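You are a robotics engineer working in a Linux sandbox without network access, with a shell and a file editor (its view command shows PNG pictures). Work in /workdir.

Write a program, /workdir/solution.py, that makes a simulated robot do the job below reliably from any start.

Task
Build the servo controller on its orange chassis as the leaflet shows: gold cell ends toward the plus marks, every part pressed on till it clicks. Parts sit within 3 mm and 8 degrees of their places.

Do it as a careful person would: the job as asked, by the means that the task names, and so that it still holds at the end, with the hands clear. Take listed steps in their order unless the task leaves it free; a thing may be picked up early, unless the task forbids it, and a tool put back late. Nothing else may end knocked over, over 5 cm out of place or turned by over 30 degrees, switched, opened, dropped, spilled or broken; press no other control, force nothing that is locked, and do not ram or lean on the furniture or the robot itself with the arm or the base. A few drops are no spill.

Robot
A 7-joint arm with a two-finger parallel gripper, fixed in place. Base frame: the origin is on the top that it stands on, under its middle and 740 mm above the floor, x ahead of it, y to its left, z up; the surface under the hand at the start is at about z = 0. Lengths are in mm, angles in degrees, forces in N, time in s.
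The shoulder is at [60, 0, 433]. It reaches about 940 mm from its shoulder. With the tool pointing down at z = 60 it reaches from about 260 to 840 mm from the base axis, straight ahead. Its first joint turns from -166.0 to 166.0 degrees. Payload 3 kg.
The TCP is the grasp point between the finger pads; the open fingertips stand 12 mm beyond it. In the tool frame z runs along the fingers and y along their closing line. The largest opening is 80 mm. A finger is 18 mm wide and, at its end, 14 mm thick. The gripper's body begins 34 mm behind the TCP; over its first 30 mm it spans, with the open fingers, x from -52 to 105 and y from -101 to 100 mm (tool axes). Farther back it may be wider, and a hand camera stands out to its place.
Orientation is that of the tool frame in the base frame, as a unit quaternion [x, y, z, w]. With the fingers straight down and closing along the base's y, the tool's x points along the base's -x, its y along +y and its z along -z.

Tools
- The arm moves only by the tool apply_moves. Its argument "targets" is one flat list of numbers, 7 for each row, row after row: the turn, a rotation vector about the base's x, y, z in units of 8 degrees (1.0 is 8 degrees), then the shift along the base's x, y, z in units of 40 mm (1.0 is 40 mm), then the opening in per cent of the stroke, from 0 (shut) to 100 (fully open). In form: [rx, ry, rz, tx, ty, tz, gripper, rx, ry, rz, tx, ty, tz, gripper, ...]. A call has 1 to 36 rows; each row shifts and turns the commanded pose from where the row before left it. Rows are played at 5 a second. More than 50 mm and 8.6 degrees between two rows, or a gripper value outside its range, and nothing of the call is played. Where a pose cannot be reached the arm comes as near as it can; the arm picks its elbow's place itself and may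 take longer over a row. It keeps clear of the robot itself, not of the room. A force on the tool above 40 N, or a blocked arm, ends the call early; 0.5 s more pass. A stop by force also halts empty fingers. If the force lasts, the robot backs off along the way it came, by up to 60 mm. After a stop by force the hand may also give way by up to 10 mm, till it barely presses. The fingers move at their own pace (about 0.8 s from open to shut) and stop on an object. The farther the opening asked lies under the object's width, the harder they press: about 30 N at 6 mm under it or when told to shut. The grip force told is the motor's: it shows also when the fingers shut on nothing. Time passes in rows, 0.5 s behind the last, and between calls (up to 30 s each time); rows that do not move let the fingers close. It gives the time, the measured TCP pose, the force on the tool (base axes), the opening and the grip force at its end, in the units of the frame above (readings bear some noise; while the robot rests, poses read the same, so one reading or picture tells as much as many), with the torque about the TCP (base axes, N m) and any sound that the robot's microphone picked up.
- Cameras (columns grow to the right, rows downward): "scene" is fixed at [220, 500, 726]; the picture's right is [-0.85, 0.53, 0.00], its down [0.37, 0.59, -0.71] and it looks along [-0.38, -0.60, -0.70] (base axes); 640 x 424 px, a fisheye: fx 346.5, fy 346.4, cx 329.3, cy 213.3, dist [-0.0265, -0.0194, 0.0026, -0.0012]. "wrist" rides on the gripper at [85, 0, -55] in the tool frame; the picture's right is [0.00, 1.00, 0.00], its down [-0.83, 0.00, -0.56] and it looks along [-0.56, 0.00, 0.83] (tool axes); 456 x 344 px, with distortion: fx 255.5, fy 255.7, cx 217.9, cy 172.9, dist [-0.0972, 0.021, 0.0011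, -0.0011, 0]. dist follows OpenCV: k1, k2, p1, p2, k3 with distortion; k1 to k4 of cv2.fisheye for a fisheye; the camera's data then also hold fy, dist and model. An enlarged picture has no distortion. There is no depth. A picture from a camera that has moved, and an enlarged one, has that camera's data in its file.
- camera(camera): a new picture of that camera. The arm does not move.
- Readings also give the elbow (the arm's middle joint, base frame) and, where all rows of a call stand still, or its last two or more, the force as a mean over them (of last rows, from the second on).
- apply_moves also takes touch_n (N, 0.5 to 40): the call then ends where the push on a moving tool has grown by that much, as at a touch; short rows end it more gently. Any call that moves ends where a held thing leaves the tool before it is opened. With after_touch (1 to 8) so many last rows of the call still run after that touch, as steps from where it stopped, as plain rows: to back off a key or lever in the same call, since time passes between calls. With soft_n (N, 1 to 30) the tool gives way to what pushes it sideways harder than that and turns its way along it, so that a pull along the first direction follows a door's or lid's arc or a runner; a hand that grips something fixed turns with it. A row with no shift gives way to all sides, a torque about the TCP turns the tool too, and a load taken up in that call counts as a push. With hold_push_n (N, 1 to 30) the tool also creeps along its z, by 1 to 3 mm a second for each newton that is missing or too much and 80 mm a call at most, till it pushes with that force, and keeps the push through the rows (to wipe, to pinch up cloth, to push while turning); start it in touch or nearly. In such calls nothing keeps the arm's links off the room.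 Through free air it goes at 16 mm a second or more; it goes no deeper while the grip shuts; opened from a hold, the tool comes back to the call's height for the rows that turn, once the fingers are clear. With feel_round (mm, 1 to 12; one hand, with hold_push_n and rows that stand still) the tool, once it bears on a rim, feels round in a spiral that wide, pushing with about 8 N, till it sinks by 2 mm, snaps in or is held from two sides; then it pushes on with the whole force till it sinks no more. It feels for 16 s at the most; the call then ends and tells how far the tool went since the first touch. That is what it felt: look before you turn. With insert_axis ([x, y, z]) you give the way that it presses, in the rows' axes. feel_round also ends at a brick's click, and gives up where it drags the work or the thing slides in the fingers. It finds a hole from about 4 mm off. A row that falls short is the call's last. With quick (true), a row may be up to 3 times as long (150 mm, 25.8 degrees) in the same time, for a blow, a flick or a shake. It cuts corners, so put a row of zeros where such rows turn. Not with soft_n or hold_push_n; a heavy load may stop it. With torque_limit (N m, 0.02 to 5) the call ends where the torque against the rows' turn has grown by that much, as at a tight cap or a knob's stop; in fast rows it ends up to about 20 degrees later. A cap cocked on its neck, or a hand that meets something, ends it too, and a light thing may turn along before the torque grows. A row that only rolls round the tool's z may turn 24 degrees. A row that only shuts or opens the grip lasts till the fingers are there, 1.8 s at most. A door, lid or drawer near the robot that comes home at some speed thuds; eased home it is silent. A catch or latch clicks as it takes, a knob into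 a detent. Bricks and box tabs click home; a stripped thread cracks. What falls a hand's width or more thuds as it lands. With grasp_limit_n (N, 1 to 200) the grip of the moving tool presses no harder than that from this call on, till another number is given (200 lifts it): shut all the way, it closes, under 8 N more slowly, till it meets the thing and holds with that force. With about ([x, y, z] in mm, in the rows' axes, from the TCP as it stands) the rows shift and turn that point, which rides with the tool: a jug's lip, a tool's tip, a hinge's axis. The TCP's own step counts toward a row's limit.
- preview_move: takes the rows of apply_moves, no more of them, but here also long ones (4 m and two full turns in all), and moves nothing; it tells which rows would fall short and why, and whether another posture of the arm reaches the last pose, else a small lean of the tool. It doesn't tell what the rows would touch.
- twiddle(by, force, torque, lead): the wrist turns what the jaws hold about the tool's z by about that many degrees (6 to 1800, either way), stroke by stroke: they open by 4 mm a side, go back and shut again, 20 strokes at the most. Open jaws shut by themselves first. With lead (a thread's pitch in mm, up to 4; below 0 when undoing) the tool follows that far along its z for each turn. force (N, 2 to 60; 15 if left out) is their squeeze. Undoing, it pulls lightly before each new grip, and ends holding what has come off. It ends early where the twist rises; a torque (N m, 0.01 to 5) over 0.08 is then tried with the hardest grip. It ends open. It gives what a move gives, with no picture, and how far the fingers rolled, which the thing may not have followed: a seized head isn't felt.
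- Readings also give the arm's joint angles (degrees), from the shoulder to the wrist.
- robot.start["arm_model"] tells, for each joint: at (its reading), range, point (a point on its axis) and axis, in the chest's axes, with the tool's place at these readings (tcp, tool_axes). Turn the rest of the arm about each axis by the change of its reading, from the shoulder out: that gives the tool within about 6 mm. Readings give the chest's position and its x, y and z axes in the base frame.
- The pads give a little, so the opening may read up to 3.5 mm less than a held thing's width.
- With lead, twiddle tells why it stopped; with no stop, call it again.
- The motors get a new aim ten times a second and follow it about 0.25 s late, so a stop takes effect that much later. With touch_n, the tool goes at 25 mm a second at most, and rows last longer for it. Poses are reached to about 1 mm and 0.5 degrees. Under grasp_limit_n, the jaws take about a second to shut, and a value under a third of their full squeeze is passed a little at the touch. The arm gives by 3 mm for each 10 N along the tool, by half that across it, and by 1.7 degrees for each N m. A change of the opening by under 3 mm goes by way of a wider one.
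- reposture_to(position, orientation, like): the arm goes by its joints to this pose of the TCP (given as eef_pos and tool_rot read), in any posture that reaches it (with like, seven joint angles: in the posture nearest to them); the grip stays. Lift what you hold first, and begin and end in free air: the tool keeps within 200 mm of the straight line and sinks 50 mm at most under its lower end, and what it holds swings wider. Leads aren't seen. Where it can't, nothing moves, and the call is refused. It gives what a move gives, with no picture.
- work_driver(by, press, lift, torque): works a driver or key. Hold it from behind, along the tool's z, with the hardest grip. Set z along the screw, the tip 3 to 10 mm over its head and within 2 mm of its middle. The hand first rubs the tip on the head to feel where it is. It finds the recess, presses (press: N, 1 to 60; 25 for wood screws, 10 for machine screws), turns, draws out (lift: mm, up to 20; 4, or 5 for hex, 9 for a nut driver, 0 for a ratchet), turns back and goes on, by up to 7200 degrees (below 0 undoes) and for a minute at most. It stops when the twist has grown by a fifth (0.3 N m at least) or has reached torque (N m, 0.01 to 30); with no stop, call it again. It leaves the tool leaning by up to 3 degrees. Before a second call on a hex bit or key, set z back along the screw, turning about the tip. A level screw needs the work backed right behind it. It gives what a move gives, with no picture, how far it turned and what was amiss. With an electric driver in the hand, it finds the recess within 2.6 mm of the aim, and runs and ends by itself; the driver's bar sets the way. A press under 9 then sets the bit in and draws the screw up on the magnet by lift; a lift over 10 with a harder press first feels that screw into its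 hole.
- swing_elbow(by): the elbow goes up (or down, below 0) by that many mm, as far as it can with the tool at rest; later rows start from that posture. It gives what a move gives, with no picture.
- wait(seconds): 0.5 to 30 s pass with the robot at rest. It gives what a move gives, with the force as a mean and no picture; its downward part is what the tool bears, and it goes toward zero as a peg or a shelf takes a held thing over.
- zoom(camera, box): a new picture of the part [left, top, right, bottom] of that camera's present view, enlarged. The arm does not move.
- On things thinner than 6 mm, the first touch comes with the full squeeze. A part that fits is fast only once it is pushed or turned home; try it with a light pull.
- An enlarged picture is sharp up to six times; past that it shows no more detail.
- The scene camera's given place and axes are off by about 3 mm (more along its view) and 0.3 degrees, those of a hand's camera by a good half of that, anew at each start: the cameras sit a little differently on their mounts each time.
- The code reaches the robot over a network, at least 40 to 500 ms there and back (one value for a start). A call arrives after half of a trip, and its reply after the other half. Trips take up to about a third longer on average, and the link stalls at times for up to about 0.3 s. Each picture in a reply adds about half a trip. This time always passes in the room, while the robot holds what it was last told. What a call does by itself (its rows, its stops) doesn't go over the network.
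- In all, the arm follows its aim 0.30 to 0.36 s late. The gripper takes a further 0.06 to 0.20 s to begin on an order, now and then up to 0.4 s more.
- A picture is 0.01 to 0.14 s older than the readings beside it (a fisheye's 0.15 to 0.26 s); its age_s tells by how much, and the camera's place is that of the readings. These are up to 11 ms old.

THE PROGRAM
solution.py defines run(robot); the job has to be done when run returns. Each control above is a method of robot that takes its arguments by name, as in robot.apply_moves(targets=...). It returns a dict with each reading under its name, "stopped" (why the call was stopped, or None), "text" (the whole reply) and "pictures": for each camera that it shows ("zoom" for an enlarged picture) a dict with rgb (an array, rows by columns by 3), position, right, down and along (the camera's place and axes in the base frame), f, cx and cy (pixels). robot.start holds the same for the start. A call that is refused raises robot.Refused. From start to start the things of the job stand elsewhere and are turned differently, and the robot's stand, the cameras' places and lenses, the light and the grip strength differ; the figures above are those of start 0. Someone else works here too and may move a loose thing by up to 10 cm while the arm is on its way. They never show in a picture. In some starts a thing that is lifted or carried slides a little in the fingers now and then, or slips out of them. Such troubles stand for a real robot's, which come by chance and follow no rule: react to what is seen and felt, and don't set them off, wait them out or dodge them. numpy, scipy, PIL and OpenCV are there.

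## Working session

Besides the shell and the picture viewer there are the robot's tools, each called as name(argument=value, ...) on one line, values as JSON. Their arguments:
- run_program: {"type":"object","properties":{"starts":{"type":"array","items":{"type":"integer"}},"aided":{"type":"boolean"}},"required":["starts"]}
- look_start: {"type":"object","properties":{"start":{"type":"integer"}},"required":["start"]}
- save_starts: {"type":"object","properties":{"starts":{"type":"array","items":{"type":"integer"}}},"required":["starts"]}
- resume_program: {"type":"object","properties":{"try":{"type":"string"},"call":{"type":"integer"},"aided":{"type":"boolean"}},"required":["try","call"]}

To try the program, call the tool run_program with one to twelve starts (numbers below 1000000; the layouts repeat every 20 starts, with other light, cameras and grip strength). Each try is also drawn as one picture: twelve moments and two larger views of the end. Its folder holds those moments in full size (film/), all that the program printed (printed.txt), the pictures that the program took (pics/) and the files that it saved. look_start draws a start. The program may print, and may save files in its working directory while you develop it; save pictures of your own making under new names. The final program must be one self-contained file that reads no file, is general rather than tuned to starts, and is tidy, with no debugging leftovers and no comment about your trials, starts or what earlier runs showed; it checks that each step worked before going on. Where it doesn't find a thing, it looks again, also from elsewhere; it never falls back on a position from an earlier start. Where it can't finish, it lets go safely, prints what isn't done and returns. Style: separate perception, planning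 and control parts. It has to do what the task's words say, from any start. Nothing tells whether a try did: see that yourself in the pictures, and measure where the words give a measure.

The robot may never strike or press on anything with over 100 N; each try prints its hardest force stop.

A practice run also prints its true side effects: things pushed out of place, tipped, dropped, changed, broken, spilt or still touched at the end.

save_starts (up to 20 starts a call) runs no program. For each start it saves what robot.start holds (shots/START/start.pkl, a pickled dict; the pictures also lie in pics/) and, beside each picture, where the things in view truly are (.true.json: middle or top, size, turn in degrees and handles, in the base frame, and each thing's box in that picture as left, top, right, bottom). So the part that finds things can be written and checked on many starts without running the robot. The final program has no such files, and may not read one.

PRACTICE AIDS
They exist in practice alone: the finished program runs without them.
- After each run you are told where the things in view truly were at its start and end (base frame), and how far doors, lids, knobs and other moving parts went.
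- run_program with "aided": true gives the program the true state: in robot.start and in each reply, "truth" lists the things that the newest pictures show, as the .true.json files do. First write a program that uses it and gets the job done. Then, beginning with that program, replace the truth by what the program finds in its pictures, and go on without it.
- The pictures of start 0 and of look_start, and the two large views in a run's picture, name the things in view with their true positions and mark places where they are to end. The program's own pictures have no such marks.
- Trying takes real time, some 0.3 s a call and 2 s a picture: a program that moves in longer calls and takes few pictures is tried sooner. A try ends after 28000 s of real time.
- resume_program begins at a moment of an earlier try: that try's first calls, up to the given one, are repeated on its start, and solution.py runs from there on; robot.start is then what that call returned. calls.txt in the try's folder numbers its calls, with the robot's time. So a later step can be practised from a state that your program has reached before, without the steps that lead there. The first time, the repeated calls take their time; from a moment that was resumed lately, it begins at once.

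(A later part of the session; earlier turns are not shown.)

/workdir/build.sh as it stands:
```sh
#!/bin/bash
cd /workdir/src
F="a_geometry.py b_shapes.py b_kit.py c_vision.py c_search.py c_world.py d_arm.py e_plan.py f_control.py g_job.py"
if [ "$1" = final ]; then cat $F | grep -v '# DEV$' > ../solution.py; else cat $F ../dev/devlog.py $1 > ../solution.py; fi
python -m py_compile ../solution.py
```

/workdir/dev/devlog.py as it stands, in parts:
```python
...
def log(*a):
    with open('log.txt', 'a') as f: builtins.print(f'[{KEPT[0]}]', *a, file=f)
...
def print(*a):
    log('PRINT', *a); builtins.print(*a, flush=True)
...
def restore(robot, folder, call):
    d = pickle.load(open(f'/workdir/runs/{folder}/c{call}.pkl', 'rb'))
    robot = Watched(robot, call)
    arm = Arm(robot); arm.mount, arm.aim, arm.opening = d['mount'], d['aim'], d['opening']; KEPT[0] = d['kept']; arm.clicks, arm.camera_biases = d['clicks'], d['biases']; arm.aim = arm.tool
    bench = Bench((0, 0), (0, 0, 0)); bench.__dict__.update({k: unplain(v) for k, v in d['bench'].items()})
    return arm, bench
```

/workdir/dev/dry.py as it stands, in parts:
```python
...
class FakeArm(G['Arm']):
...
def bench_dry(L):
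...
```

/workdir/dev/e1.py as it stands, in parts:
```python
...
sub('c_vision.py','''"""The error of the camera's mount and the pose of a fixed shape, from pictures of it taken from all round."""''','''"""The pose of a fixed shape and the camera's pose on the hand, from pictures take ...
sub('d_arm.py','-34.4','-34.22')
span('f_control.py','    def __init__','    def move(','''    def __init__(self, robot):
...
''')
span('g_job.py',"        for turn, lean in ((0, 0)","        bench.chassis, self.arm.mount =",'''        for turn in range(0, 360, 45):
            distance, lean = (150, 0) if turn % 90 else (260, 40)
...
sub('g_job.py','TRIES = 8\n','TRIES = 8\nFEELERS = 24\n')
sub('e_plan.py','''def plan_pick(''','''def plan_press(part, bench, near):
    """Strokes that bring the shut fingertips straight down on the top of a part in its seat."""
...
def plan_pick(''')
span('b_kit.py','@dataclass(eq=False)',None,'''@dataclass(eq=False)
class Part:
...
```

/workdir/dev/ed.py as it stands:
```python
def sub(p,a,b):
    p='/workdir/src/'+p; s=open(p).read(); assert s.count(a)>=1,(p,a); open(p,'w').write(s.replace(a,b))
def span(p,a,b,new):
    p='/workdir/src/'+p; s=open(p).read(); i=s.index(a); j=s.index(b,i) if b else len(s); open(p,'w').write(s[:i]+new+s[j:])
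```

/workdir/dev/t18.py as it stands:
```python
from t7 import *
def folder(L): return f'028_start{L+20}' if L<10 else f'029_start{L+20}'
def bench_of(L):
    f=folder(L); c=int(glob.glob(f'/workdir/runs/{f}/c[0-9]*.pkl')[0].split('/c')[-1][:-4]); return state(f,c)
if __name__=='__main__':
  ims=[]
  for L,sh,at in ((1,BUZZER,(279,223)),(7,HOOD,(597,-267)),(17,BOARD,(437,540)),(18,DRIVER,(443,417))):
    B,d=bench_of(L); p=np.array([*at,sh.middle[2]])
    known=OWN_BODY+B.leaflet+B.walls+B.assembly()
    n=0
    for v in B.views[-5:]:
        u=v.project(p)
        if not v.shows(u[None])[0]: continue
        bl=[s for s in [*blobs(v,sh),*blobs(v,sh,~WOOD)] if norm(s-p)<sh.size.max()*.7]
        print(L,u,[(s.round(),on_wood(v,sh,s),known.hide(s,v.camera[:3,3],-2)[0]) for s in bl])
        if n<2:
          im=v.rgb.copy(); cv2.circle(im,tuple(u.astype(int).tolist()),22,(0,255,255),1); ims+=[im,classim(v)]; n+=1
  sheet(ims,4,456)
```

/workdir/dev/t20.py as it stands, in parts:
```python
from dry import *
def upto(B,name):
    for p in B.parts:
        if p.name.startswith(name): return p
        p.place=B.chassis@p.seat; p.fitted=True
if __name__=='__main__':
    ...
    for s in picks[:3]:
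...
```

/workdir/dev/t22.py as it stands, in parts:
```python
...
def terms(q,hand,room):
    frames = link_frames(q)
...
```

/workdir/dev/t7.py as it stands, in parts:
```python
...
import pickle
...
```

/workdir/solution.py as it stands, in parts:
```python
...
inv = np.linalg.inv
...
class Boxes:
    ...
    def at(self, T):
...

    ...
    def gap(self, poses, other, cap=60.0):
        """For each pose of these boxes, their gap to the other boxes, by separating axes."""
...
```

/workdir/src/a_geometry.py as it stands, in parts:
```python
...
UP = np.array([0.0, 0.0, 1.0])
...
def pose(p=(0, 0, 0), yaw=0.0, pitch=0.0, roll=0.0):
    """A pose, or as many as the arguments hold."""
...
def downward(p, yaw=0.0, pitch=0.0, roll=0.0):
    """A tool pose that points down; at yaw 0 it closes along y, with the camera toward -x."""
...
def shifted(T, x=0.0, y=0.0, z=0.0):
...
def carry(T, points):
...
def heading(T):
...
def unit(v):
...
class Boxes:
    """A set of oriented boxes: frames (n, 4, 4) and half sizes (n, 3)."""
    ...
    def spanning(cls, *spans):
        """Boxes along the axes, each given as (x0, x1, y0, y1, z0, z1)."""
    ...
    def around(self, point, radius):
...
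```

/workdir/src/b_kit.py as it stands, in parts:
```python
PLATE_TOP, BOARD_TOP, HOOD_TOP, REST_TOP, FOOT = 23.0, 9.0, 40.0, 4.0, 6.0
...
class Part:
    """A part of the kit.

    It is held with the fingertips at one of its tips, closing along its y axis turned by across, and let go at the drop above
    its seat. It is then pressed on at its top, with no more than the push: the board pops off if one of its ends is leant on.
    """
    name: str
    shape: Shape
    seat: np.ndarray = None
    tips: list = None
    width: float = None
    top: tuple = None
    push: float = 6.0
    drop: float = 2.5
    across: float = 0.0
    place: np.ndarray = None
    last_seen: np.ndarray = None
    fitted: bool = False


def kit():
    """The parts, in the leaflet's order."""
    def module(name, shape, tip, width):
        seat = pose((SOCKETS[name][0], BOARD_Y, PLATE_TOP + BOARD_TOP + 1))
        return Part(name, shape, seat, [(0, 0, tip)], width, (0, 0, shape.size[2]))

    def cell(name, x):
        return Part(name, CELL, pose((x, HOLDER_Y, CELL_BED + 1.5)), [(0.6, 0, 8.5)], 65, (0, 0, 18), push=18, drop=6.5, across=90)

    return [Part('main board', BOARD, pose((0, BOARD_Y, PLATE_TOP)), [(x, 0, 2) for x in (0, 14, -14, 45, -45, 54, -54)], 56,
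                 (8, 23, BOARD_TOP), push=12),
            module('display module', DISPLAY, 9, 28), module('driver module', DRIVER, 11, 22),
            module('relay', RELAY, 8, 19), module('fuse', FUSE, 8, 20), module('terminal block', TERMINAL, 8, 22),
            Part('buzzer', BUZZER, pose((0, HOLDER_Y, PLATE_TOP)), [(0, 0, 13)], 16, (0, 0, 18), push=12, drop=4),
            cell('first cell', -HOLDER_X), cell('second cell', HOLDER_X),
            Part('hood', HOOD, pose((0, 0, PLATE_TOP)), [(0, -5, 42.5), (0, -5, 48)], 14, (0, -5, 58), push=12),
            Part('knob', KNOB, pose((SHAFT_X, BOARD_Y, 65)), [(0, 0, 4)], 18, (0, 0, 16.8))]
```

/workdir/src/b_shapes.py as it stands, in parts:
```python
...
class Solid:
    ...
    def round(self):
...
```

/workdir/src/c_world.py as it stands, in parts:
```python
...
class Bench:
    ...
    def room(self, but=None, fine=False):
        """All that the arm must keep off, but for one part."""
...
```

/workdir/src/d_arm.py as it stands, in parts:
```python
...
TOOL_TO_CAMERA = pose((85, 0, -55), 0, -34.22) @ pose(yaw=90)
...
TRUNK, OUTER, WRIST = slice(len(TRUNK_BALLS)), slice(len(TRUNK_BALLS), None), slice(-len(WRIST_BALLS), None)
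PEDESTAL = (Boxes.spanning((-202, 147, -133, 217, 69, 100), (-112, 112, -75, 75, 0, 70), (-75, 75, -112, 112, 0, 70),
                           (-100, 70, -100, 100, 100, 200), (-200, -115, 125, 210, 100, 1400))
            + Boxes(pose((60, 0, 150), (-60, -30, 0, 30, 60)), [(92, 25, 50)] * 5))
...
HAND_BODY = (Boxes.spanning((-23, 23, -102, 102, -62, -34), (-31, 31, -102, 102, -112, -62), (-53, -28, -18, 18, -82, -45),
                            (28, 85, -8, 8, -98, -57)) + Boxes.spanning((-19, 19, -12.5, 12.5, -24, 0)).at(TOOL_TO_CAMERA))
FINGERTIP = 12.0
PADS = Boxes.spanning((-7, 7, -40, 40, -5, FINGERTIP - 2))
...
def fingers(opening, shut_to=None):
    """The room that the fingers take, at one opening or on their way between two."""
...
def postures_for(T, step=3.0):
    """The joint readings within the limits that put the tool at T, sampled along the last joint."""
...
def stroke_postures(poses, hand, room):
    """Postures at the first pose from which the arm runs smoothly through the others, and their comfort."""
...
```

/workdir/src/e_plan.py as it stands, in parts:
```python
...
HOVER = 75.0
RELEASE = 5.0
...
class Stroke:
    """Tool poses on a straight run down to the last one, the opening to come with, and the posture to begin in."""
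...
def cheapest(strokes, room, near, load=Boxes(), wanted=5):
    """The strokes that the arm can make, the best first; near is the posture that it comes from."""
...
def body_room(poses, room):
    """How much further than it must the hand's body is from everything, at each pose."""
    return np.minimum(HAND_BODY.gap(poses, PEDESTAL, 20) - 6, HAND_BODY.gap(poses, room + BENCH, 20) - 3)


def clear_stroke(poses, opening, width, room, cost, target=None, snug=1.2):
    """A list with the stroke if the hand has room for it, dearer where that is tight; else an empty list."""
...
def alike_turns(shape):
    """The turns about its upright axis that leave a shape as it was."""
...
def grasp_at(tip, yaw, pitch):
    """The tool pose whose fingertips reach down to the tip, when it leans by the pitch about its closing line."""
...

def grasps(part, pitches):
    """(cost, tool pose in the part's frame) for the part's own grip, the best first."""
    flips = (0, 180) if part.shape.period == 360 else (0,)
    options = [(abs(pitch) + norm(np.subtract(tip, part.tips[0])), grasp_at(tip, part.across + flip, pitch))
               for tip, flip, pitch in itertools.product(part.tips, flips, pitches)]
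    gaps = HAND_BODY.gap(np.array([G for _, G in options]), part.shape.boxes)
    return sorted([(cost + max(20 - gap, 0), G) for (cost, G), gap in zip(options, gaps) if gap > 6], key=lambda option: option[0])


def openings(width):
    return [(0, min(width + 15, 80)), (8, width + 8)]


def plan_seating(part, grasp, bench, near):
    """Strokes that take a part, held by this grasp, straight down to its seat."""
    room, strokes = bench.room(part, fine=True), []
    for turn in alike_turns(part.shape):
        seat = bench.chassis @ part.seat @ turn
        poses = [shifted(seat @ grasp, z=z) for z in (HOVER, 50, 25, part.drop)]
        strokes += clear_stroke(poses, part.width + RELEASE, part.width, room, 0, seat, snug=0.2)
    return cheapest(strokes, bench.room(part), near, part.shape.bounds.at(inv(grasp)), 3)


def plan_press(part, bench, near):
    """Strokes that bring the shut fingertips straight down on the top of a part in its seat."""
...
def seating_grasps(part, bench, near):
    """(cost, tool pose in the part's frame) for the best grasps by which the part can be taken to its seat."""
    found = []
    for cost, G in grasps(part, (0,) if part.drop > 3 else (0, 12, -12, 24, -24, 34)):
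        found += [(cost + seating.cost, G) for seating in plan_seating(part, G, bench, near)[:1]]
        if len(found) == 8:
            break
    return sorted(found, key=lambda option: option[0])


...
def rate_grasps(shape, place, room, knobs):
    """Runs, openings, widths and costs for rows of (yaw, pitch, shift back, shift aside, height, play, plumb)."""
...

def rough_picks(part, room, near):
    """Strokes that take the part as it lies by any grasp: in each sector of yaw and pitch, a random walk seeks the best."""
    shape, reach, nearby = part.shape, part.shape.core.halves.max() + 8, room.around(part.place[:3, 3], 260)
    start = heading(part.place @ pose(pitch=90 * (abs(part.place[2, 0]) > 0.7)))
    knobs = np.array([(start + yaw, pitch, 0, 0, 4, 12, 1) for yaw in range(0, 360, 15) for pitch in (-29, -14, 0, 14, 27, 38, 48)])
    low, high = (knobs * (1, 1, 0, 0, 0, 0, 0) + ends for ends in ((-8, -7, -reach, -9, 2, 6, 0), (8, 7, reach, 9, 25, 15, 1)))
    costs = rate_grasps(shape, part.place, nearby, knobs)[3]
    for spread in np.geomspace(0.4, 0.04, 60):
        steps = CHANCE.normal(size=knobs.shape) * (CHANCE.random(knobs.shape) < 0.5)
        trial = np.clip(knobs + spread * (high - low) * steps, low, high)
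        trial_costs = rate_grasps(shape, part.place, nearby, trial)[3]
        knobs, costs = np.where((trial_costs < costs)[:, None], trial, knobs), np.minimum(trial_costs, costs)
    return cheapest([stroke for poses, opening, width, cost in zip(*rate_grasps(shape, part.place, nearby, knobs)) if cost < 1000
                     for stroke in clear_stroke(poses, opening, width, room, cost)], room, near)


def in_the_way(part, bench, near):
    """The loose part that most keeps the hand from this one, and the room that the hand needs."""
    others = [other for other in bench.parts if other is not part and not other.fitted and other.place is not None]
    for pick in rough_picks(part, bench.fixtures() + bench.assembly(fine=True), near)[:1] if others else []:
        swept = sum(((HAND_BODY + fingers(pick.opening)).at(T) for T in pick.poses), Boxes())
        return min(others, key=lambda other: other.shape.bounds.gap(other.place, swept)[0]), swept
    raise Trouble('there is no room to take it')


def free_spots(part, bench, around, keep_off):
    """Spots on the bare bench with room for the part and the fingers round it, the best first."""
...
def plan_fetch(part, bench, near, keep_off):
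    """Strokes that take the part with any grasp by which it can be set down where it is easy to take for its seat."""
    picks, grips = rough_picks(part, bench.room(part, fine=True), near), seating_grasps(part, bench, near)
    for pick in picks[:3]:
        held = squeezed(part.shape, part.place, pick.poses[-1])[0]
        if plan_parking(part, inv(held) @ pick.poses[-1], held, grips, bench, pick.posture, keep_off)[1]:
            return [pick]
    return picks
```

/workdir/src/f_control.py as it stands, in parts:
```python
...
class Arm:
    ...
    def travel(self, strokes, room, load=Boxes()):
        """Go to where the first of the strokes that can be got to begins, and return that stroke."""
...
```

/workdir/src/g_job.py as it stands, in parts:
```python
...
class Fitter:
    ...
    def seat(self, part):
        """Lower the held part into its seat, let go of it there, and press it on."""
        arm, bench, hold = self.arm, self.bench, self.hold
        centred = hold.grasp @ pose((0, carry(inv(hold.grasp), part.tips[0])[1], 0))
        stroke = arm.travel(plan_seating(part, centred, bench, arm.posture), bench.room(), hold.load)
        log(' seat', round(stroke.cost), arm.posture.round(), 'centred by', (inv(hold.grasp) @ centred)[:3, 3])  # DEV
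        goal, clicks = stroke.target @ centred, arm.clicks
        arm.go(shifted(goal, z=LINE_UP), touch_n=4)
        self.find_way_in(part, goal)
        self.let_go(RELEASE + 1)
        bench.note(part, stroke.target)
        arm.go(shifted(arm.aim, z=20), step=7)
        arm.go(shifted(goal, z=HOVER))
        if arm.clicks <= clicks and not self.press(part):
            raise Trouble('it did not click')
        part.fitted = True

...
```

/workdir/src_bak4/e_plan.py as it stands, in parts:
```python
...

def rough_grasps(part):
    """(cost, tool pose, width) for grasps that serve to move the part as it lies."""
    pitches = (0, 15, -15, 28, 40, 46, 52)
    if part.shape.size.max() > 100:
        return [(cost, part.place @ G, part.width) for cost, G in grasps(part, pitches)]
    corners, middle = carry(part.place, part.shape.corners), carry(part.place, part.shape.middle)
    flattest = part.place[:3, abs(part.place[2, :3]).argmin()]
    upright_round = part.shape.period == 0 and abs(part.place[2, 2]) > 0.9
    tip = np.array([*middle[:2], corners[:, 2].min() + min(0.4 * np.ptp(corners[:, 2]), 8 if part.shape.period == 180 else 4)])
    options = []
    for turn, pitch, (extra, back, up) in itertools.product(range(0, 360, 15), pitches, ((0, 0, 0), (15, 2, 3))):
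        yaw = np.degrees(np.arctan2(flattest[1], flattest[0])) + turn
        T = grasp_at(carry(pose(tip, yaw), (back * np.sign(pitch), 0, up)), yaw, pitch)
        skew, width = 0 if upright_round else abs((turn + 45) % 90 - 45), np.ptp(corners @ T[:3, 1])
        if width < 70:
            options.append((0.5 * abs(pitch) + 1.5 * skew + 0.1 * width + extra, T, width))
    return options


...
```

```bash
cd /workdir/dev; export OMP_NUM_THREADS=1; export PYTHONPATH=.:$PYTHONPATH; cat > /tmp/e.py <<'EOF'
from ed import *
span('e_plan.py','def rough_picks','def in_the_way','''def rough_picks(part, room, near):
    """Strokes that take the part as it lies by any grasp.

    In each sector of yaw and pitch a random walk seeks the best grasp; if none is good, the best third walk on in threes.
    """
    shape, reach, nearby = part.shape, part.shape.core.halves.max() + 8, room.around(part.place[:3, 3], 260)
    start = heading(part.place @ pose(pitch=90 * (abs(part.place[2, 0]) > 0.7)))
    knobs = np.array([(start + yaw, pitch, 0, 0, 4, 12, 1) for yaw in range(0, 360, 15) for pitch in (-29, -14, 0, 14, 27, 38, 48)])
    low, high = (knobs * (1, 1, 0, 0, 0, 0, 0) + ends for ends in ((-10, -9, -reach, -9, 2, 6, 0), (10, 9, reach, 9, 25, 15, 1)))
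    costs, picks = rate_grasps(shape, part.place, nearby, knobs)[3], []
    for widest, good_enough in ((0.4, 70), (0.2, 100), (0.1, 130), (0.06, 0)):
        for spread in np.geomspace(widest, widest / 6, 35):
            steps = CHANCE.normal(size=knobs.shape) * (CHANCE.random(knobs.shape) < 0.5)
            trial = np.clip(knobs + spread * (high - low) * steps, low, high)
            trial_costs = rate_grasps(shape, part.place, nearby, trial)[3]
            knobs, costs = np.where((trial_costs < costs)[:, None], trial, knobs), np.minimum(trial_costs, costs)
        picks = cheapest(picks + [stroke for poses, opening, width, cost in zip(*rate_grasps(shape, part.place, nearby, knobs))
                                  if cost < 1000 for stroke in clear_stroke(poses, opening, width, room, cost)], room, near)
        if picks and picks[0].cost < good_enough:
            break
        best = np.repeat(costs.argsort()[:len(costs) // 3], 3)
        knobs, low, high, costs = knobs[best], low[best], high[best], costs[best]
    return picks


''')
sub('e_plan.py','''        picks = cheapest(picks + [stroke for poses, opening, width, cost in zip(*rate_grasps(shape, part.place, nearby, knobs))
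                                  if cost < 1000 for stroke in clear_stroke(poses, opening, width, room, cost)], room, near)
''','''        strokes = [stroke for poses, opening, width, cost in zip(*rate_grasps(shape, part.place, nearby, knobs))
                   if cost < 1000 for stroke in clear_stroke(poses, opening, width, room, cost)]
        picks = sorted(picks + cheapest(strokes, room, near), key=lambda stroke: stroke.cost)
''')
EOF
python /tmp/e.py; sed -i "s/for L,name in ((1,'disp').*/for L,name in ((1,'disp'),(11,'main'),(15,'relay'),(15,'relay'),(15,'relay'),(16,'fuse'),(18,'second'),(18,'second'),(18,'second'),(7,'disp'),(0,'hood')):/; s/picks\[:3\]/picks[:1]/" t20.py; timeout 500 python t20.py
```

```text
1 disp [  2.16 241.72   0.04] 164.9188602541927 [-319.93  -95.83    0.  ]
  t 2.53365159034729
  cost 76 yaw -101 lean 34 camup True open 42 turn 4 [ 0.55 -0.11] tip [-0.   -1.42 11.32] bite [5.58] [ 88.  26.   7. 150.  10.  37.   7.]
11 main [ 412.78 -173.76    0.3 ] 58.89197286011216 [ 81.2  144.71   0.  ]
  t 5.1448023319244385
  cost 89 yaw 59 lean 24 camup False open 72 turn 0 [ 0.61 -0.37] tip [11.52 -0.    5.59] bite [2.37] [ 38.  41. -40. 146.  20.  15. 103.]
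15 relay [168.53  11.26  -0.01] 24.53917648334523 [-161.16 -101.54    0.  ]
  t 10.018635034561157
  cost 155 yaw 13 lean 27 camup False open 38 turn -11 [ 0.21 -0.9 ] tip [10.48  0.   12.17] bite [0.36] [  26.   41.  -21.  145. -154.  -25.  -32.]
15 relay [168.53  11.26  -0.01] 24.53917648334523 [-161.16 -101.54    0.  ]
  t 9.81406283378601
  cost 151 yaw 8 lean 27 camup False open 34 turn -17 [-0.01  0.07] tip [ 8.61 -0.   12.05] bite [2.24] [  21.   41.  -18.  145. -155.  -25.  -29.]
15 relay [168.53  11.26  -0.01] 24.53917648334523 [-161.16 -101.54    0.  ]
  t 9.939960479736328
  cost 149 yaw 4 lean 27 camup False open 35 turn -20 [-0.    0.07] tip [ 7.63 -0.   11.76] bite [3.22] [  18.   41.  -18.  145. -154.  -25.  -29.]
16 fuse [209.01 182.45  -0.21] 15.10525229992005 [-132.36  -60.88    0.  ]
  t 6.51415753364563
  cost 107 yaw -104 lean 48 camup True open 33 turn -30 [-0.09  0.02] tip [-0.    5.75  8.74] bite [5.09] [ 72.  36.  -9. 137.  -5.  55.  -8.]
18 second [192.39  -0.84   4.38] -141.40603382353493 [164.26 -83.81   4.  ]
  t 14.90747880935669
  cost 206 yaw 21 lean 22 camup False open 65 turn -18 [-2.41  6.27] tip [-2.71 -0.    7.81] bite [1.98] [  36.   39.  -33.  150. -139.  -23.  -56.]
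18 second [192.39  -0.84   4.38] -141.40603382353493 [164.26 -83.81   4.  ]
  t 14.749838829040527
  cost 186 yaw 25 lean 23 camup False open 54 turn -14 [ 1.36 -2.96] tip [-4.56 -0.    7.91] bite [1.99] [  32.   39.  -26.  147. -153.  -22.  -44.]
18 second [192.39  -0.84   4.38] -141.40603382353493 [164.26 -83.81   4.  ]
  t 14.508314609527588
  cost 204 yaw 21 lean 23 camup False open 65 turn -18 [-2.43  6.29] tip [-2.51 -0.    8.16] bite [1.71] [  33.   39.  -28.  149. -147.  -22.  -47.]
7 disp [162.1   90.55  -0.2 ] 43.03245470996634 [-199.62  -91.06    0.  ]
  t 9.879106044769287
  cost 135 yaw -162 lean 36 camup True open 53 turn -25 [ 0.02 -0.05] tip [ 9.68 -0.    7.29] bite [4.77] [ 57.  26. -18. 161.  36.  35. -17.]
0 hood [ 369.4  -402.07    0.13] 153.29864141969455 [351.8   99.72   0.  ]
  t 0.7553305625915527
  cost 21 yaw 153 lean 1 camup False open 26 turn 0 [0. 0.] tip [-0. -5. 42.] bite [12.] [ -5.  38. -41. 130.  53.  30. -62.]
```

```bash
cd /workdir/dev; export OMP_NUM_THREADS=1; export PYTHONPATH=.:$PYTHONPATH; (timeout 560 python dry.py 0 1 2 4 5 6 7 8 9 3 > /tmp/d1 2>&1 &) ; timeout 560 python dry.py 10 11 12 13 14 15 16 17 18 19 > /tmp/d2 2>&1; sleep 15; cat /tmp/d1 /tmp/d2
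```

```text
0 [270. -50.] -90 ok True parks 2 t 15 
1 [297.  85.] -45 ok False parks 2 t 14 Trouble with the first cell: the hand cannot get to its seat | FAILED the first cell would not go on
2 [270. -50.] -90 ok True parks 2 t 14 
4 [270.  50.] -90 ok True parks 3 t 18 
5 [270. 150.] -90 ok True parks 3 t 16 
6 [270. 250.] -90 ok True parks 3 t 21 
7 [368.  14.] -45 ok True parks 3 t 25 
8 [270. 150.] -90 ok True parks 3 t 18 
9 [297. -85.] -135 ok True parks 2 t 15 
3 [ 191. -191.] -135 ok False parks 0 t 2 Trouble with the relay: the hand cannot get to its seat | FAILED the relay would not go on
10 [270.  50.] -90 ok True parks 5 t 32 
11 [368. -14.] -135 ok True parks 4 t 21 
12 [297. -85.] -135 ok True parks 3 t 21 
13 [270. 150.] -90 ok True parks 2 t 12 
14 [270. 150.] -90 ok True parks 4 t 20 
15 [ 270. -150.] -90 ok True parks 2 t 23 
16 [270.  50.] -90 ok True parks 2 t 23 
17 [270. 250.] -90 ok True parks 2 t 15 
18 [368.  56.] -135 ok True parks 3 t 31 
19 [297. -85.] -135 ok True parks 2 t 19 
```

```bash
cd /workdir/dev; export OMP_NUM_THREADS=1; export PYTHONPATH=.:$PYTHONPATH; cat > t23.py <<'EOF'
from t22 import *
def why(B,part,pitches):
  room=B.room(part,fine=True)
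  for c,G in grasps(part,pitches):
    for turn in alike_turns(part.shape):
      seat=B.chassis@part.seat@turn
      P=np.array([shifted(seat@G,z=z) for z in (HOVER,50,25,part.drop)])
      claws=fingers(part.width+RELEASE,part.width); load=part.shape.bounds.at(inv(G))
      q=postures_for(P[0]); t=terms(q,HAND_BODY+claws+load,B.room(part)) if len(q) else np.zeros((1,4))
      builtins.print(round(c),round(heading(P[-1])),round(np.degrees(np.arcsin(P[-1][2,0]))), body_room(P,room).round(1), claws.gap(P,room,10).min().round(1), len(stroke_postures(P,HAND_BODY+claws+load,B.room(part))[0]), t[t.min(1).argmax()].round())
if __name__=='__main__':
  for L,name,pit in ((1,'first',(0,8,-8,16,-16)),(3,'relay',(0,12,-12,24,-24,34))):
    B,d=bench_dry(L); part=upto(B,name); builtins.print(L,name,(B.chassis@part.seat)[:3,3]); why(B,part,pit)
EOF
python t23.py
```

```text
1 first [237.52  98.67  28.04]
0 -135 0 [-4.8 -4.8 -4.8 -4.8] 1.9 42 [ 5. 56.  4. 62.]
0 45 0 [14.  14.   1.5 -3.7] 1.9 51 [13. 85. 48. 62.]
8 -135 8 [8.7 7.  6.7 0.9] 2.3 29 [ 16. 105.  16.  78.]
8 -135 -8 [-14.4 -14.4 -14.4 -14.4] 2.3 0 [  0.  -4. -10.  45.]
8 45 8 [14.  14.  -0.9 -9.4] 2.3 27 [ 8. 25. 39. 45.]
8 45 -8 [14.  14.   6.7  0.9] 2.3 38 [ 17. 105.  48.  78.]
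16 -135 16 [14.  14.  12.   5.8] 2.3 20 [  8. 124.  30.  78.]
16 -135 -16 [-20.1 -20.1 -20.1 -17.6] 2.3 0 [  2.  -1. -22.  28.]
16 45 16 [ 14.   14.   -4.1 -15.2] 2.3 0 [ 1.  5. 30. 28.]
16 45 -16 [14.  14.  12.   5.8] 2.3 28 [  8. 124.  48.  78.]
3 relay [ 210.11 -205.62   33.25]
0 45 0 [ 14.   14.    6.3 -12. ] 6.5 45 [20. 87. 48. 64.]
0 -135 0 [ 14.   14.    6.3 -12. ] 6.5 37 [ 20. 128.  48.  78.]
12 45 12 [ 14.   14.    8.7 -12. ] 6.5 47 [16. 95. 48. 70.]
12 -135 12 [ 14.   14.    5.8 -12. ] 6.5 39 [ 20. 100.  48.  78.]
12 45 -12 [ 14.   14.    5.8 -12. ] 6.5 49 [20. 83. 48. 58.]
12 -135 -12 [ 14.   14.    8.7 -12. ] 6.5 37 [ 16. 143.  48.  78.]
24 45 24 [14.  14.  11.6 -6.9] 6.5 48 [  9. 105.  48.  74.]
24 -135 24 [ 14.   14.    6.2 -12. ] 5.9 42 [ 17. 102.  48.  78.]
24 45 -24 [ 14.   14.    6.2 -12. ] 5.9 47 [17. 82. 48. 55.]
24 -135 -24 [14.  14.  11.6 -6.9] 6.5 44 [  9. 134.  48.  78.]
34 45 34 [14.  14.  11.7 -7.9] 6.5 42 [11. 79. 48. 78.]
34 -135 34 [14.  14.   6.9 -9.3] 4.1 44 [ 12. 115.  48.  78.]
```

```bash
cd /workdir/dev; export OMP_NUM_THREADS=1; export PYTHONPATH=.:$PYTHONPATH; cat > /tmp/e.py <<'EOF'
from ed import *
span('e_plan.py','def grasps(part','def openings','''def grasps(part):
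    """(cost, tool pose in the part's frame) for the part's own grip, leant and raised as far as it still holds; the best first."""
    flips = (0, 180) if part.shape.period == 360 else (0,)
    options = [(abs(pitch) + abs(aside) + 4 * rise, grasp_at(np.add(part.tip, (aside, 0, rise)), part.across + flip, pitch))
               for aside, rise, flip, pitch in itertools.product(part.asides, (0, 3, 5.5, 8), flips, (0, 10, -10, 20, -20, 30, -30))]
    poses = np.array([G for _, G in options])
    gaps, bites = HAND_BODY.gap(poses, part.shape.boxes), -PADS.gap(poses, part.shape.core)
    return sorted([(cost + max(20 - gap, 0) + 5 * max(3 - bite, 0), G) for (cost, G), gap, bite in zip(options, gaps, bites)
                   if gap > 6 and bite > 0], key=lambda option: option[0])


''')
sub('e_plan.py','grasps(part, (0,) if part.drop > 3 else (0, 12, -12, 24, -24, 34))','grasps(part)')
sub('b_kit.py','    tips: list = None\n','    tip: tuple = None\n')
sub('b_kit.py','    across: float = 0.0\n','    across: float = 0.0\n    asides: tuple = (0,)\n')
sub('b_kit.py','''    It is held with the fingertips at one of its tips, closing along its y axis turned by across, and let go at the drop above
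    its seat. It is then pressed on at its top, with no more than the push: the board pops off if one of its ends is leant on.''','''    It is held with the fingertips at its tip, or aside from there along its x axis, closing along its y axis turned by across.
    It is let go at the drop above its seat and then pressed on at its top, with no more than the push.''')
sub('b_kit.py','[(0, 0, tip)]','(0, 0, tip)'); sub('b_kit.py','[(0.6, 0, 8.5)]','(0.6, 0, 8.5)'); sub('b_kit.py','[(0, 0, 13)]','(0, 0, 13)')
sub('b_kit.py','[(0, -5, 42.5), (0, -5, 48)]','(0, -5, 42.5)'); sub('b_kit.py','[(0, 0, 4)]','(0, 0, 4)')
sub('b_kit.py','''[(x, 0, 2) for x in (0, 14, -14, 45, -45, 54, -54)], 56,
                 (8, 23, BOARD_TOP), push=12),''','''(0, 0, 2), 56, (8, 23, BOARD_TOP), push=12,
                 asides=(0, 14, -14, 45, -45, 54, -54)),''')
sub('g_job.py','part.tips[0]','part.tip')
EOF
python /tmp/e.py; grep -n "tips" ../src/*.py | grep -v fingertips; sed -i 's/grasps(part,pitches)/grasps(part)/' t23.py; cat > /tmp/t.py <<'EOF'
from t22 import *
for L in (3,1):
    B,d=bench_dry(L); near=FakeArm(d['aim']).posture
    for p in B.parts:
        t=time.time(); g=seating_grasps(p,B,near)
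        builtins.print(L,p.name,len(grasps(p)),round(time.time()-t,1),[(round(c),round(np.degrees(np.arcsin(G[2,0]))),carry(G,(0,0,12)).round().tolist(),round(-PADS.gap(G,p.shape.core)[0],1)) for c,G in g[:3]])
        p.place=B.chassis@p.seat; p.fitted=True
        if not plan_press(p,B,near): builtins.print('   NO PRESS')
EOF
python /tmp/t.py
```

```text
../src/e_plan.py:178:    tips = pose((*middle[:2], handle[:, 2].min()), yaw) @ pose(np.c_[back, aside, height])
../src/e_plan.py:179:    runs = run_in(grasp_at(tips[:, :3, 3], yaw, pitch), plumb)
3 main board 68 0.3 [(88, -10, [-45.0, 0.0, 4.0], np.float64(2.7)), (89, 10, [-45.0, 0.0, 4.0], np.float64(2.7)), (90, -10, [-54.0, 0.0, 4.0], np.float64(2.7))]
3 display module 12 0.2 [(25, 0, [0.0, 0.0, 9.0], np.float64(3.7)), (29, 10, [0.0, 0.0, 11.0], np.float64(3.4)), (30, -10, [0.0, 0.0, 11.0], np.float64(3.4))]
3 driver module 15 0.1 [(68, 30, [0.0, 0.0, 16.0], np.float64(4.9)), (68, -30, [0.0, 0.0, 16.0], np.float64(4.9)), (86, 30, [0.0, 0.0, 18.0], np.float64(2.1))]
3 relay 24 0.1 []
3 fuse 17 0.1 [(69, -20, [0.0, 0.0, 11.0], np.float64(4.4)), (70, 20, [0.0, 0.0, 11.0], np.float64(4.4)), (85, 20, [0.0, 0.0, 14.0], np.float64(1.6))]
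3 terminal block 19 0.2 [(25, 0, [0.0, 0.0, 8.0], np.float64(7.4)), (37, 0, [0.0, 0.0, 11.0], np.float64(4.4)), (38, -10, [0.0, 0.0, 10.0], np.float64(6.5))]
3 buzzer 1 0.0 []
3 first cell 0 0.0 []
3 second cell 0 0.0 []
3 hood 56 0.1 [(28, 0, [0.0, -5.0, 42.0], np.float64(11.5)), (35, 0, [0.0, -5.0, 46.0], np.float64(8.5)), (40, 10, [0.0, -5.0, 44.0], np.float64(11.2))]
3 knob 20 0.4 [(24, 0, [0.0, 0.0, 4.0], np.float64(7.0)), (30, -10, [0.0, 0.0, 6.0], np.float64(6.5)), (34, 20, [0.0, 0.0, 7.0], np.float64(5.3))]
1 main board 68 0.3 [(18, 0, [0.0, 0.0, 2.0], np.float64(3.0)), (26, 0, [0.0, 0.0, 2.0], np.float64(3.0)), (28, -10, [0.0, 0.0, 4.0], np.float64(2.7))]
1 display module 12 0.2 [(16, 0, [0.0, 0.0, 9.0], np.float64(3.7)), (25, -10, [0.0, 0.0, 11.0], np.float64(3.4)), (27, 10, [0.0, 0.0, 11.0], np.float64(3.4))]
1 driver module 15 0.3 [(17, 0, [0.0, 0.0, 11.0], np.float64(5.8)), (25, -10, [0.0, 0.0, 13.0], np.float64(5.5)), (27, 10, [0.0, 0.0, 13.0], np.float64(5.5))]
1 relay 24 0.2 [(17, 0, [0.0, 0.0, 8.0], np.float64(9.0)), (25, -10, [0.0, 0.0, 10.0], np.float64(8.2)), (26, 10, [0.0, 0.0, 10.0], np.float64(8.2))]
1 fuse 17 0.2 [(17, 0, [0.0, 0.0, 8.0], np.float64(7.0)), (25, -10, [0.0, 0.0, 10.0], np.float64(5.8)), (26, 10, [0.0, 0.0, 10.0], np.float64(5.8))]
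1 terminal block 19 0.3 [(17, 0, [0.0, 0.0, 8.0], np.float64(7.4)), (24, -10, [0.0, 0.0, 10.0], np.float64(6.5)), (25, 10, [0.0, 0.0, 10.0], np.float64(6.5))]
1 buzzer 1 0.1 [(28, 0, [0.0, 0.0, 13.0], np.float64(1.1))]
1 first cell 0 0.0 []
1 second cell 0 0.0 []
1 hood 56 0.1 [(17, 0, [0.0, -5.0, 42.0], np.float64(11.5)), (20, 0, [0.0, -5.0, 42.0], np.float64(11.5)), (28, 10, [0.0, -5.0, 44.0], np.float64(11.2))]
1 knob 20 0.4 [(22, 10, [0.0, 0.0, 6.0], np.float64(6.5)), (25, 0, [0.0, 0.0, 4.0], np.float64(7.0)), (25, -10, [0.0, 0.0, 6.0], np.float64(6.5))]
```

```bash
cd /workdir; cat > dev/exp3.py <<'EOF'

def run(robot):
    arm, bench = restore(robot, '029_start33', 139)
    room = bench.room()
    for corner, d in (((147, -133), (-1, 1)), ((147, 217), (-1, -1))):
      d = unit(np.array([*d, 0.])); side = np.cross(UP, d); base = np.degrees(np.arctan2(d[1], d[0]))
      for off, yaw, z in ((0, 90, 55), (0, -90, 55), (0, 90, 30), (0, 90, 60), (0, 90, 64), (0, 90, 68), (15, 90, 55), (-15, 90, 55), (0, 0, 30)):
            T = downward(np.array([*corner, z]) - 170 * d + off * side, base + yaw, 0)
            try:
                st = cheapest([Stroke(np.array([shifted(T, z=110), shifted(T, z=70)]), 40, 0)], room, arm.posture)
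                arm.travel(st, room)
            except Trouble as e:
                log(corner, yaw, 'no', e); continue
            def probe(first, step, n):
                rows = [0, 0, 0, 0, 0, -110 / 40, 50] + [0, 0, 0, *(d * first / 40), 50] + [0, 0, 0, *(d * step / 40), 50] * n
                r = arm.robot.preview_move(targets=[float(x) for x in rows])['text']
                m = re.search(r'\(row (\d+): ([^;]*;[^;]*)', r)
                return (first + (int(m[1]) - 3) * step, m[2]) if m else (None, r[:80])
            s, why = probe(0, 5, 30)
            if s is not None and s >= 0:
                s2, why2 = probe(s - 3, 1, 12)
                s, why = (s, why) if s2 is None else (s2, why2)
                E = shifted(T, *(d * s))
                log(corner, off, yaw, z, 'from corner', 170 - s, why, 'ped', HAND_BODY.gap(E, PEDESTAL, 90))
            else:
                log(corner, off, yaw, z, s, why)
EOF
./build.sh ../dev/exp3.py
```

```text
(no output)
```

resume_program(try="029_start33", call=139)

```text
start 33: the program ran to its end; ended at 179 s after 65 calls; force stops 0; side effects: none; picture: runs/033_start33/film.png
truly, at the start (base frame, mm): main board middle [410.0, 362.0, 26.0], turned -104.0 degrees; display module middle [313.0, 414.0, 9.0], turned 41.0 degrees; driver module middle [361.0, 180.0, 11.0], turned 172.0 degrees; relay middle [231.0, 325.0, 11.0], turned -140.0 degrees; fuse middle [40.0, 319.0, 10.0], turned 98.0 degrees; terminal block middle [117.0, 302.0, 10.0], turned -169.0 degrees; lithium cell middle [450.0, 81.0, 9.0], turned -103.0 degrees; lithium cell middle [397.0, 112.0, 9.0], turned -87.0 degrees; controller hood middle [356.0, -136.0, 29.0], turned -96.0 degrees; knob middle [243.0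, -106.0, 9.0], turned 39.0 degrees; servo controller leaflet middle [592.0, 109.0, 133.0], turned -92.0 degrees; joint servo middle [282.0, 580.0, 16.0], turned 96.0 degrees
truly, at the end (base frame, mm): main board middle [410.0, 362.0, 26.0], turned -104.0 degrees; display module middle [313.0, 414.0, 9.0], turned 41.0 degrees; driver module middle [361.0, 180.0, 11.0], turned 172.0 degrees; relay middle [231.0, 325.0, 11.0], turned -140.0 degrees; fuse middle [40.0, 319.0, 10.0], turned 98.0 degrees; terminal block middle [117.0, 302.0, 10.0], turned -169.0 degrees; buzzer middle [289.0, 465.0, 9.0], turned 53.0 degrees; lithium cell middle [450.0, 81.0, 9.0], turned -103.0 degrees; lithium cell middle [397.0, 112.0, 9.0], turned -87.0 degrees; controller hood middle [356.0, -136.0, 29.0], turned -96.0 degrees; knob middle [243.0, -106.0, 9.0], turned 39.0 degrees; thumb nut middle [200.0, 565.0, 7.0], turned -90.0 degrees; joint servo middle [282.0, 580.0, 16.0], turned 96.0 degrees; index pin middle [195.0, 635.0, 33.0], turned -90.0 degrees; counterweight middle [365.0, 625.0, 7.0], turned -90.0 degrees; joint servo middle [278.0, 645.0, 16.0], turned -84.0 degrees
```

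```bash
cd /workdir; ls -t runs | head -2; sed 's/np.float64//g' runs/$(ls -t runs | head -1)/log.txt | cut -c1-220
```

```text
033_start33
032_start33
[109] (147, -133) 0 90 55 from corner 95 the arm would meet the robot's body; short by 4.0 mm and 0.0 degrees ped [-7.]
[109] (147, -133) 0 -90 55 from corner 95 the arm would meet the robot's body; short by 4.0 mm and 0.0 degrees ped [-7.]
[109] (147, -133) 0 90 30 from corner 95 the arm would meet the robot's body; short by 4.0 mm and 0.0 degrees ped [-7.]
[109] (147, -133) 0 90 60 from corner 95 the arm would meet the robot's body; short by 3.0 mm and 0.0 degrees ped [-6.]
[109] (147, -133) 0 90 64 from corner 91 the arm would meet the robot's body; short by 4.0 mm and 0.0 degrees ped [-2.]
[109] (147, -133) 0 90 68 from corner 87 the arm would meet the robot's body; short by 4.0 mm and 0.0 degrees ped [2.]
[109] (147, -133) 15 90 55 from corner 95 the arm would meet the robot's body; short by 3.0 mm and 0.0 degrees ped [-7.]
[109] (147, -133) -15 90 55 from corner 95 the arm would meet the robot's body; short by 4.0 mm and 0.0 degrees ped [-7.]
[109] (147, -133) 0 0 30 from corner 47 the arm would meet the robot's body; short by 3.0 mm and 0.0 degrees ped [-6.]
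[109] (147, 217) 0 90 55 from corner 97 the arm would meet the robot's body; short by 3.0 mm and 0.0 degrees ped [-5.]
[109] (147, 217) 0 -90 55 from corner 97 the arm would meet the robot's body; short by 3.0 mm and 0.0 degrees ped [-5.]
[109] (147, 217) 0 90 30 from corner 97 the arm would meet the robot's body; short by 3.0 mm and 0.0 degrees ped [-5.]
[109] (147, 217) 0 90 60 from corner 99 the arm would meet the robot's body; short by 3.0 mm and 0.0 degrees ped [-3.]
[109] (147, 217) 0 90 64 from corner 93 the arm would meet the robot's body; short by 4.0 mm and 0.0 degrees ped [-2.]
[109] (147, 217) 0 90 68 from corner 90 the arm would meet the robot's body; short by 4.0 mm and 0.0 degrees ped [2.]
[109] (147, 217) 15 90 55 from corner 97 the arm would meet the robot's body; short by 3.0 mm and 0.0 degrees ped [-5.]
[109] (147, 217) -15 90 55 from corner 97 the arm would meet the robot's body; short by 3.0 mm and 0.0 degrees ped [-5.]
[109] (147, 217) 0 0 30 from corner 49 the arm would meet the robot's body; short by 3.0 mm and 0.0 degrees ped [-4.]
```

```bash
cd /workdir/dev; export OMP_NUM_THREADS=1; export PYTHONPATH=.:$PYTHONPATH; cat > /tmp/e.py <<'EOF'
from ed import *
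span('d_arm.py','PEDESTAL = ','FINGERTIP = ','''PEDESTAL = (Boxes.spanning((-202, 147, -123, 211, 69, 100), (-202, 141, -129, 217, 69, 100), (-112, 112, -75, 75, 0, 70),
                           (-75, 75, -112, 112, 0, 70), (-100, 70, -100, 100, 100, 200), (-200, -115, 125, 210, 100, 1400))
            + Boxes(pose((60, 0, 150), (-60, -30, 0, 30, 60)), [(93, 25, 50)] * 5))
BENCH = Boxes.spanning((-2000, 2000, -2000, 2000, -100, 0))
HAND_BODY = (Boxes.spanning((-23, 23, -93, 93, -37, -34), (-23, 23, -97, 97, -41, -37), (-23, 23, -101, 101, -62, -41),
                            (-31, 31, -101, 101, -112, -62), (-53, -28, -18, 18, -82, -45), (28, 85, -8, 8, -98, -57))
             + Boxes.spanning((-19, 19, -12.5, 12.5, -24, 0)).at(TOOL_TO_CAMERA))
''')
sub('e_plan.py','HAND_BODY.gap(poses, PEDESTAL, 20) - 6','HAND_BODY.gap(poses, PEDESTAL, 20) - 5')
span('e_plan.py','def grasps(part','def openings','''def grasps(part):
    """(cost, tool pose in the part's frame) for the part's own grip, leant and raised as far as it still holds; the best first."""
    flips, options = (0, 180) if part.shape.period == 360 else (0,), []
    for aside, rise, flip, pitch in itertools.product(part.asides, (0, 1.5, 4, 6.5, 9.4), flips, (0, 10, -10, 20, -20, 30, -30)):
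        G = grasp_at(np.add(part.tip, (aside, 0, rise)), part.across + flip, pitch)
        bite = part.shape.handle[:, 2].max() - carry(G, FINGERTIP * UP)[2]
        if bite > 3.4 and (gap := HAND_BODY.gap(G, part.shape.boxes)[0]) > 6:
            options.append((abs(pitch) + abs(aside) + 4 * rise + max(20 - gap, 0) + 5 * max(6 - bite, 0), G))
    return sorted(options, key=lambda option: option[0])


''')
sub('e_plan.py','''def plan_seating(part, grasp, bench, near):
    """Strokes that take a part, held by this grasp, straight down to its seat."""''','''def plan_seating(part, grasp, drop, bench, near):
    """Strokes that take a part, held by this grasp, straight down to the drop above its seat."""''')
sub('e_plan.py','(HOVER, 50, 25, part.drop)','(HOVER, 50, 25, drop)')
sub('e_plan.py','plan_seating(part, G, bench, near)[:1]','plan_seating(part, G, part.drop - 0.8, bench, near)[:1]')
sub('g_job.py','plan_seating(part, centred, bench, arm.posture)','plan_seating(part, centred, part.drop + 0.5, bench, arm.posture)')
EOF
python /tmp/e.py; cat > /tmp/t.py <<'EOF'
from t22 import *
for L in (3,1):
    B,d=bench_dry(L); near=FakeArm(d['aim']).posture
    for p in B.parts:
        t=time.time(); g=seating_grasps(p,B,near)
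        builtins.print(L,p.name,len(grasps(p)),round(time.time()-t,1),[(round(c),round(np.degrees(np.arcsin(G[2,0]))),carry(G,(0,0,12)).round().tolist()) for c,G in g[:3]])
        p.place=B.chassis@p.seat; p.fitted=True
        if not plan_press(p,B,near): builtins.print('   NO PRESS')
EOF
python /tmp/t.py
```

```text
3 main board 71 0.3 [(78, -10, [14.0, 0.0, 4.0]), (88, -10, [-45.0, 0.0, 4.0]), (89, 10, [-45.0, 0.0, 4.0])]
3 display module 9 0.2 [(23, 0, [0.0, 0.0, 9.0]), (29, 10, [0.0, 0.0, 11.0]), (29, 0, [0.0, 0.0, 10.0])]
3 driver module 17 0.2 [(51, 20, [0.0, 0.0, 14.0]), (52, -20, [0.0, 0.0, 14.0]), (53, 10, [0.0, 0.0, 14.0])]
3 relay 27 0.2 [(74, -20, [0.0, 0.0, 13.0]), (75, 20, [0.0, 0.0, 13.0]), (79, -30, [0.0, 0.0, 12.0])]
3 fuse 20 0.2 [(42, -10, [0.0, 0.0, 10.0]), (44, 10, [0.0, 0.0, 10.0]), (48, -10, [0.0, 0.0, 11.0])]
3 terminal block 20 0.2 [(22, 0, [0.0, 0.0, 8.0]), (28, 0, [0.0, 0.0, 10.0]), (37, -10, [0.0, 0.0, 10.0])]
3 buzzer 4 0.1 []
3 first cell 34 0.1 [(41, -10, [1.0, 0.0, 10.0]), (41, -10, [1.0, 0.0, 12.0]), (52, 0, [1.0, 0.0, 10.0])]
3 second cell 34 0.1 [(32, 0, [1.0, 0.0, 8.0]), (32, 0, [1.0, 0.0, 10.0]), (40, -10, [1.0, 0.0, 10.0])]
3 hood 62 0.1 [(27, 0, [0.0, -5.0, 42.0]), (31, 0, [0.0, -5.0, 44.0]), (38, -10, [0.0, -5.0, 44.0])]
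3 knob 25 0.5 [(24, 0, [0.0, 0.0, 4.0]), (30, -10, [0.0, 0.0, 6.0]), (30, 0, [0.0, 0.0, 6.0])]
1 main board 71 0.3 [(18, 0, [0.0, 0.0, 2.0]), (26, 0, [0.0, 0.0, 2.0]), (27, 0, [0.0, 0.0, 4.0])]
1 display module 9 0.3 [(16, 0, [0.0, 0.0, 9.0]), (23, 0, [0.0, 0.0, 10.0]), (25, -10, [0.0, 0.0, 11.0])]
1 driver module 17 0.3 [(17, 0, [0.0, 0.0, 11.0]), (23, 0, [0.0, 0.0, 12.0]), (25, -10, [0.0, 0.0, 13.0])]
1 relay 27 0.3 [(17, 0, [0.0, 0.0, 8.0]), (23, 0, [0.0, 0.0, 10.0]), (25, -10, [0.0, 0.0, 10.0])]
1 fuse 20 0.3 [(17, 0, [0.0, 0.0, 8.0]), (23, 0, [0.0, 0.0, 10.0]), (25, -10, [0.0, 0.0, 10.0])]
1 terminal block 20 0.3 [(17, 0, [0.0, 0.0, 8.0]), (23, 0, [0.0, 0.0, 10.0]), (24, -10, [0.0, 0.0, 10.0])]
1 buzzer 4 0.3 [(23, 0, [0.0, 0.0, 13.0]), (36, 0, [0.0, 0.0, 14.0]), (40, -10, [0.0, 0.0, 15.0])]
1 first cell 34 0.2 [(46, -10, [1.0, 0.0, 10.0]), (46, -10, [1.0, 0.0, 12.0]), (58, 10, [1.0, 0.0, 12.0])]
1 second cell 34 0.2 [(25, 0, [1.0, 0.0, 8.0]), (26, 0, [1.0, 0.0, 8.0]), (26, 0, [1.0, 0.0, 10.0])]
1 hood 62 0.1 [(17, 0, [0.0, -5.0, 42.0]), (20, 0, [0.0, -5.0, 42.0]), (24, 0, [0.0, -5.0, 44.0])]
1 knob 25 0.5 [(22, 10, [0.0, 0.0, 6.0]), (25, 0, [0.0, 0.0, 4.0]), (25, -10, [0.0, 0.0, 6.0])]
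```

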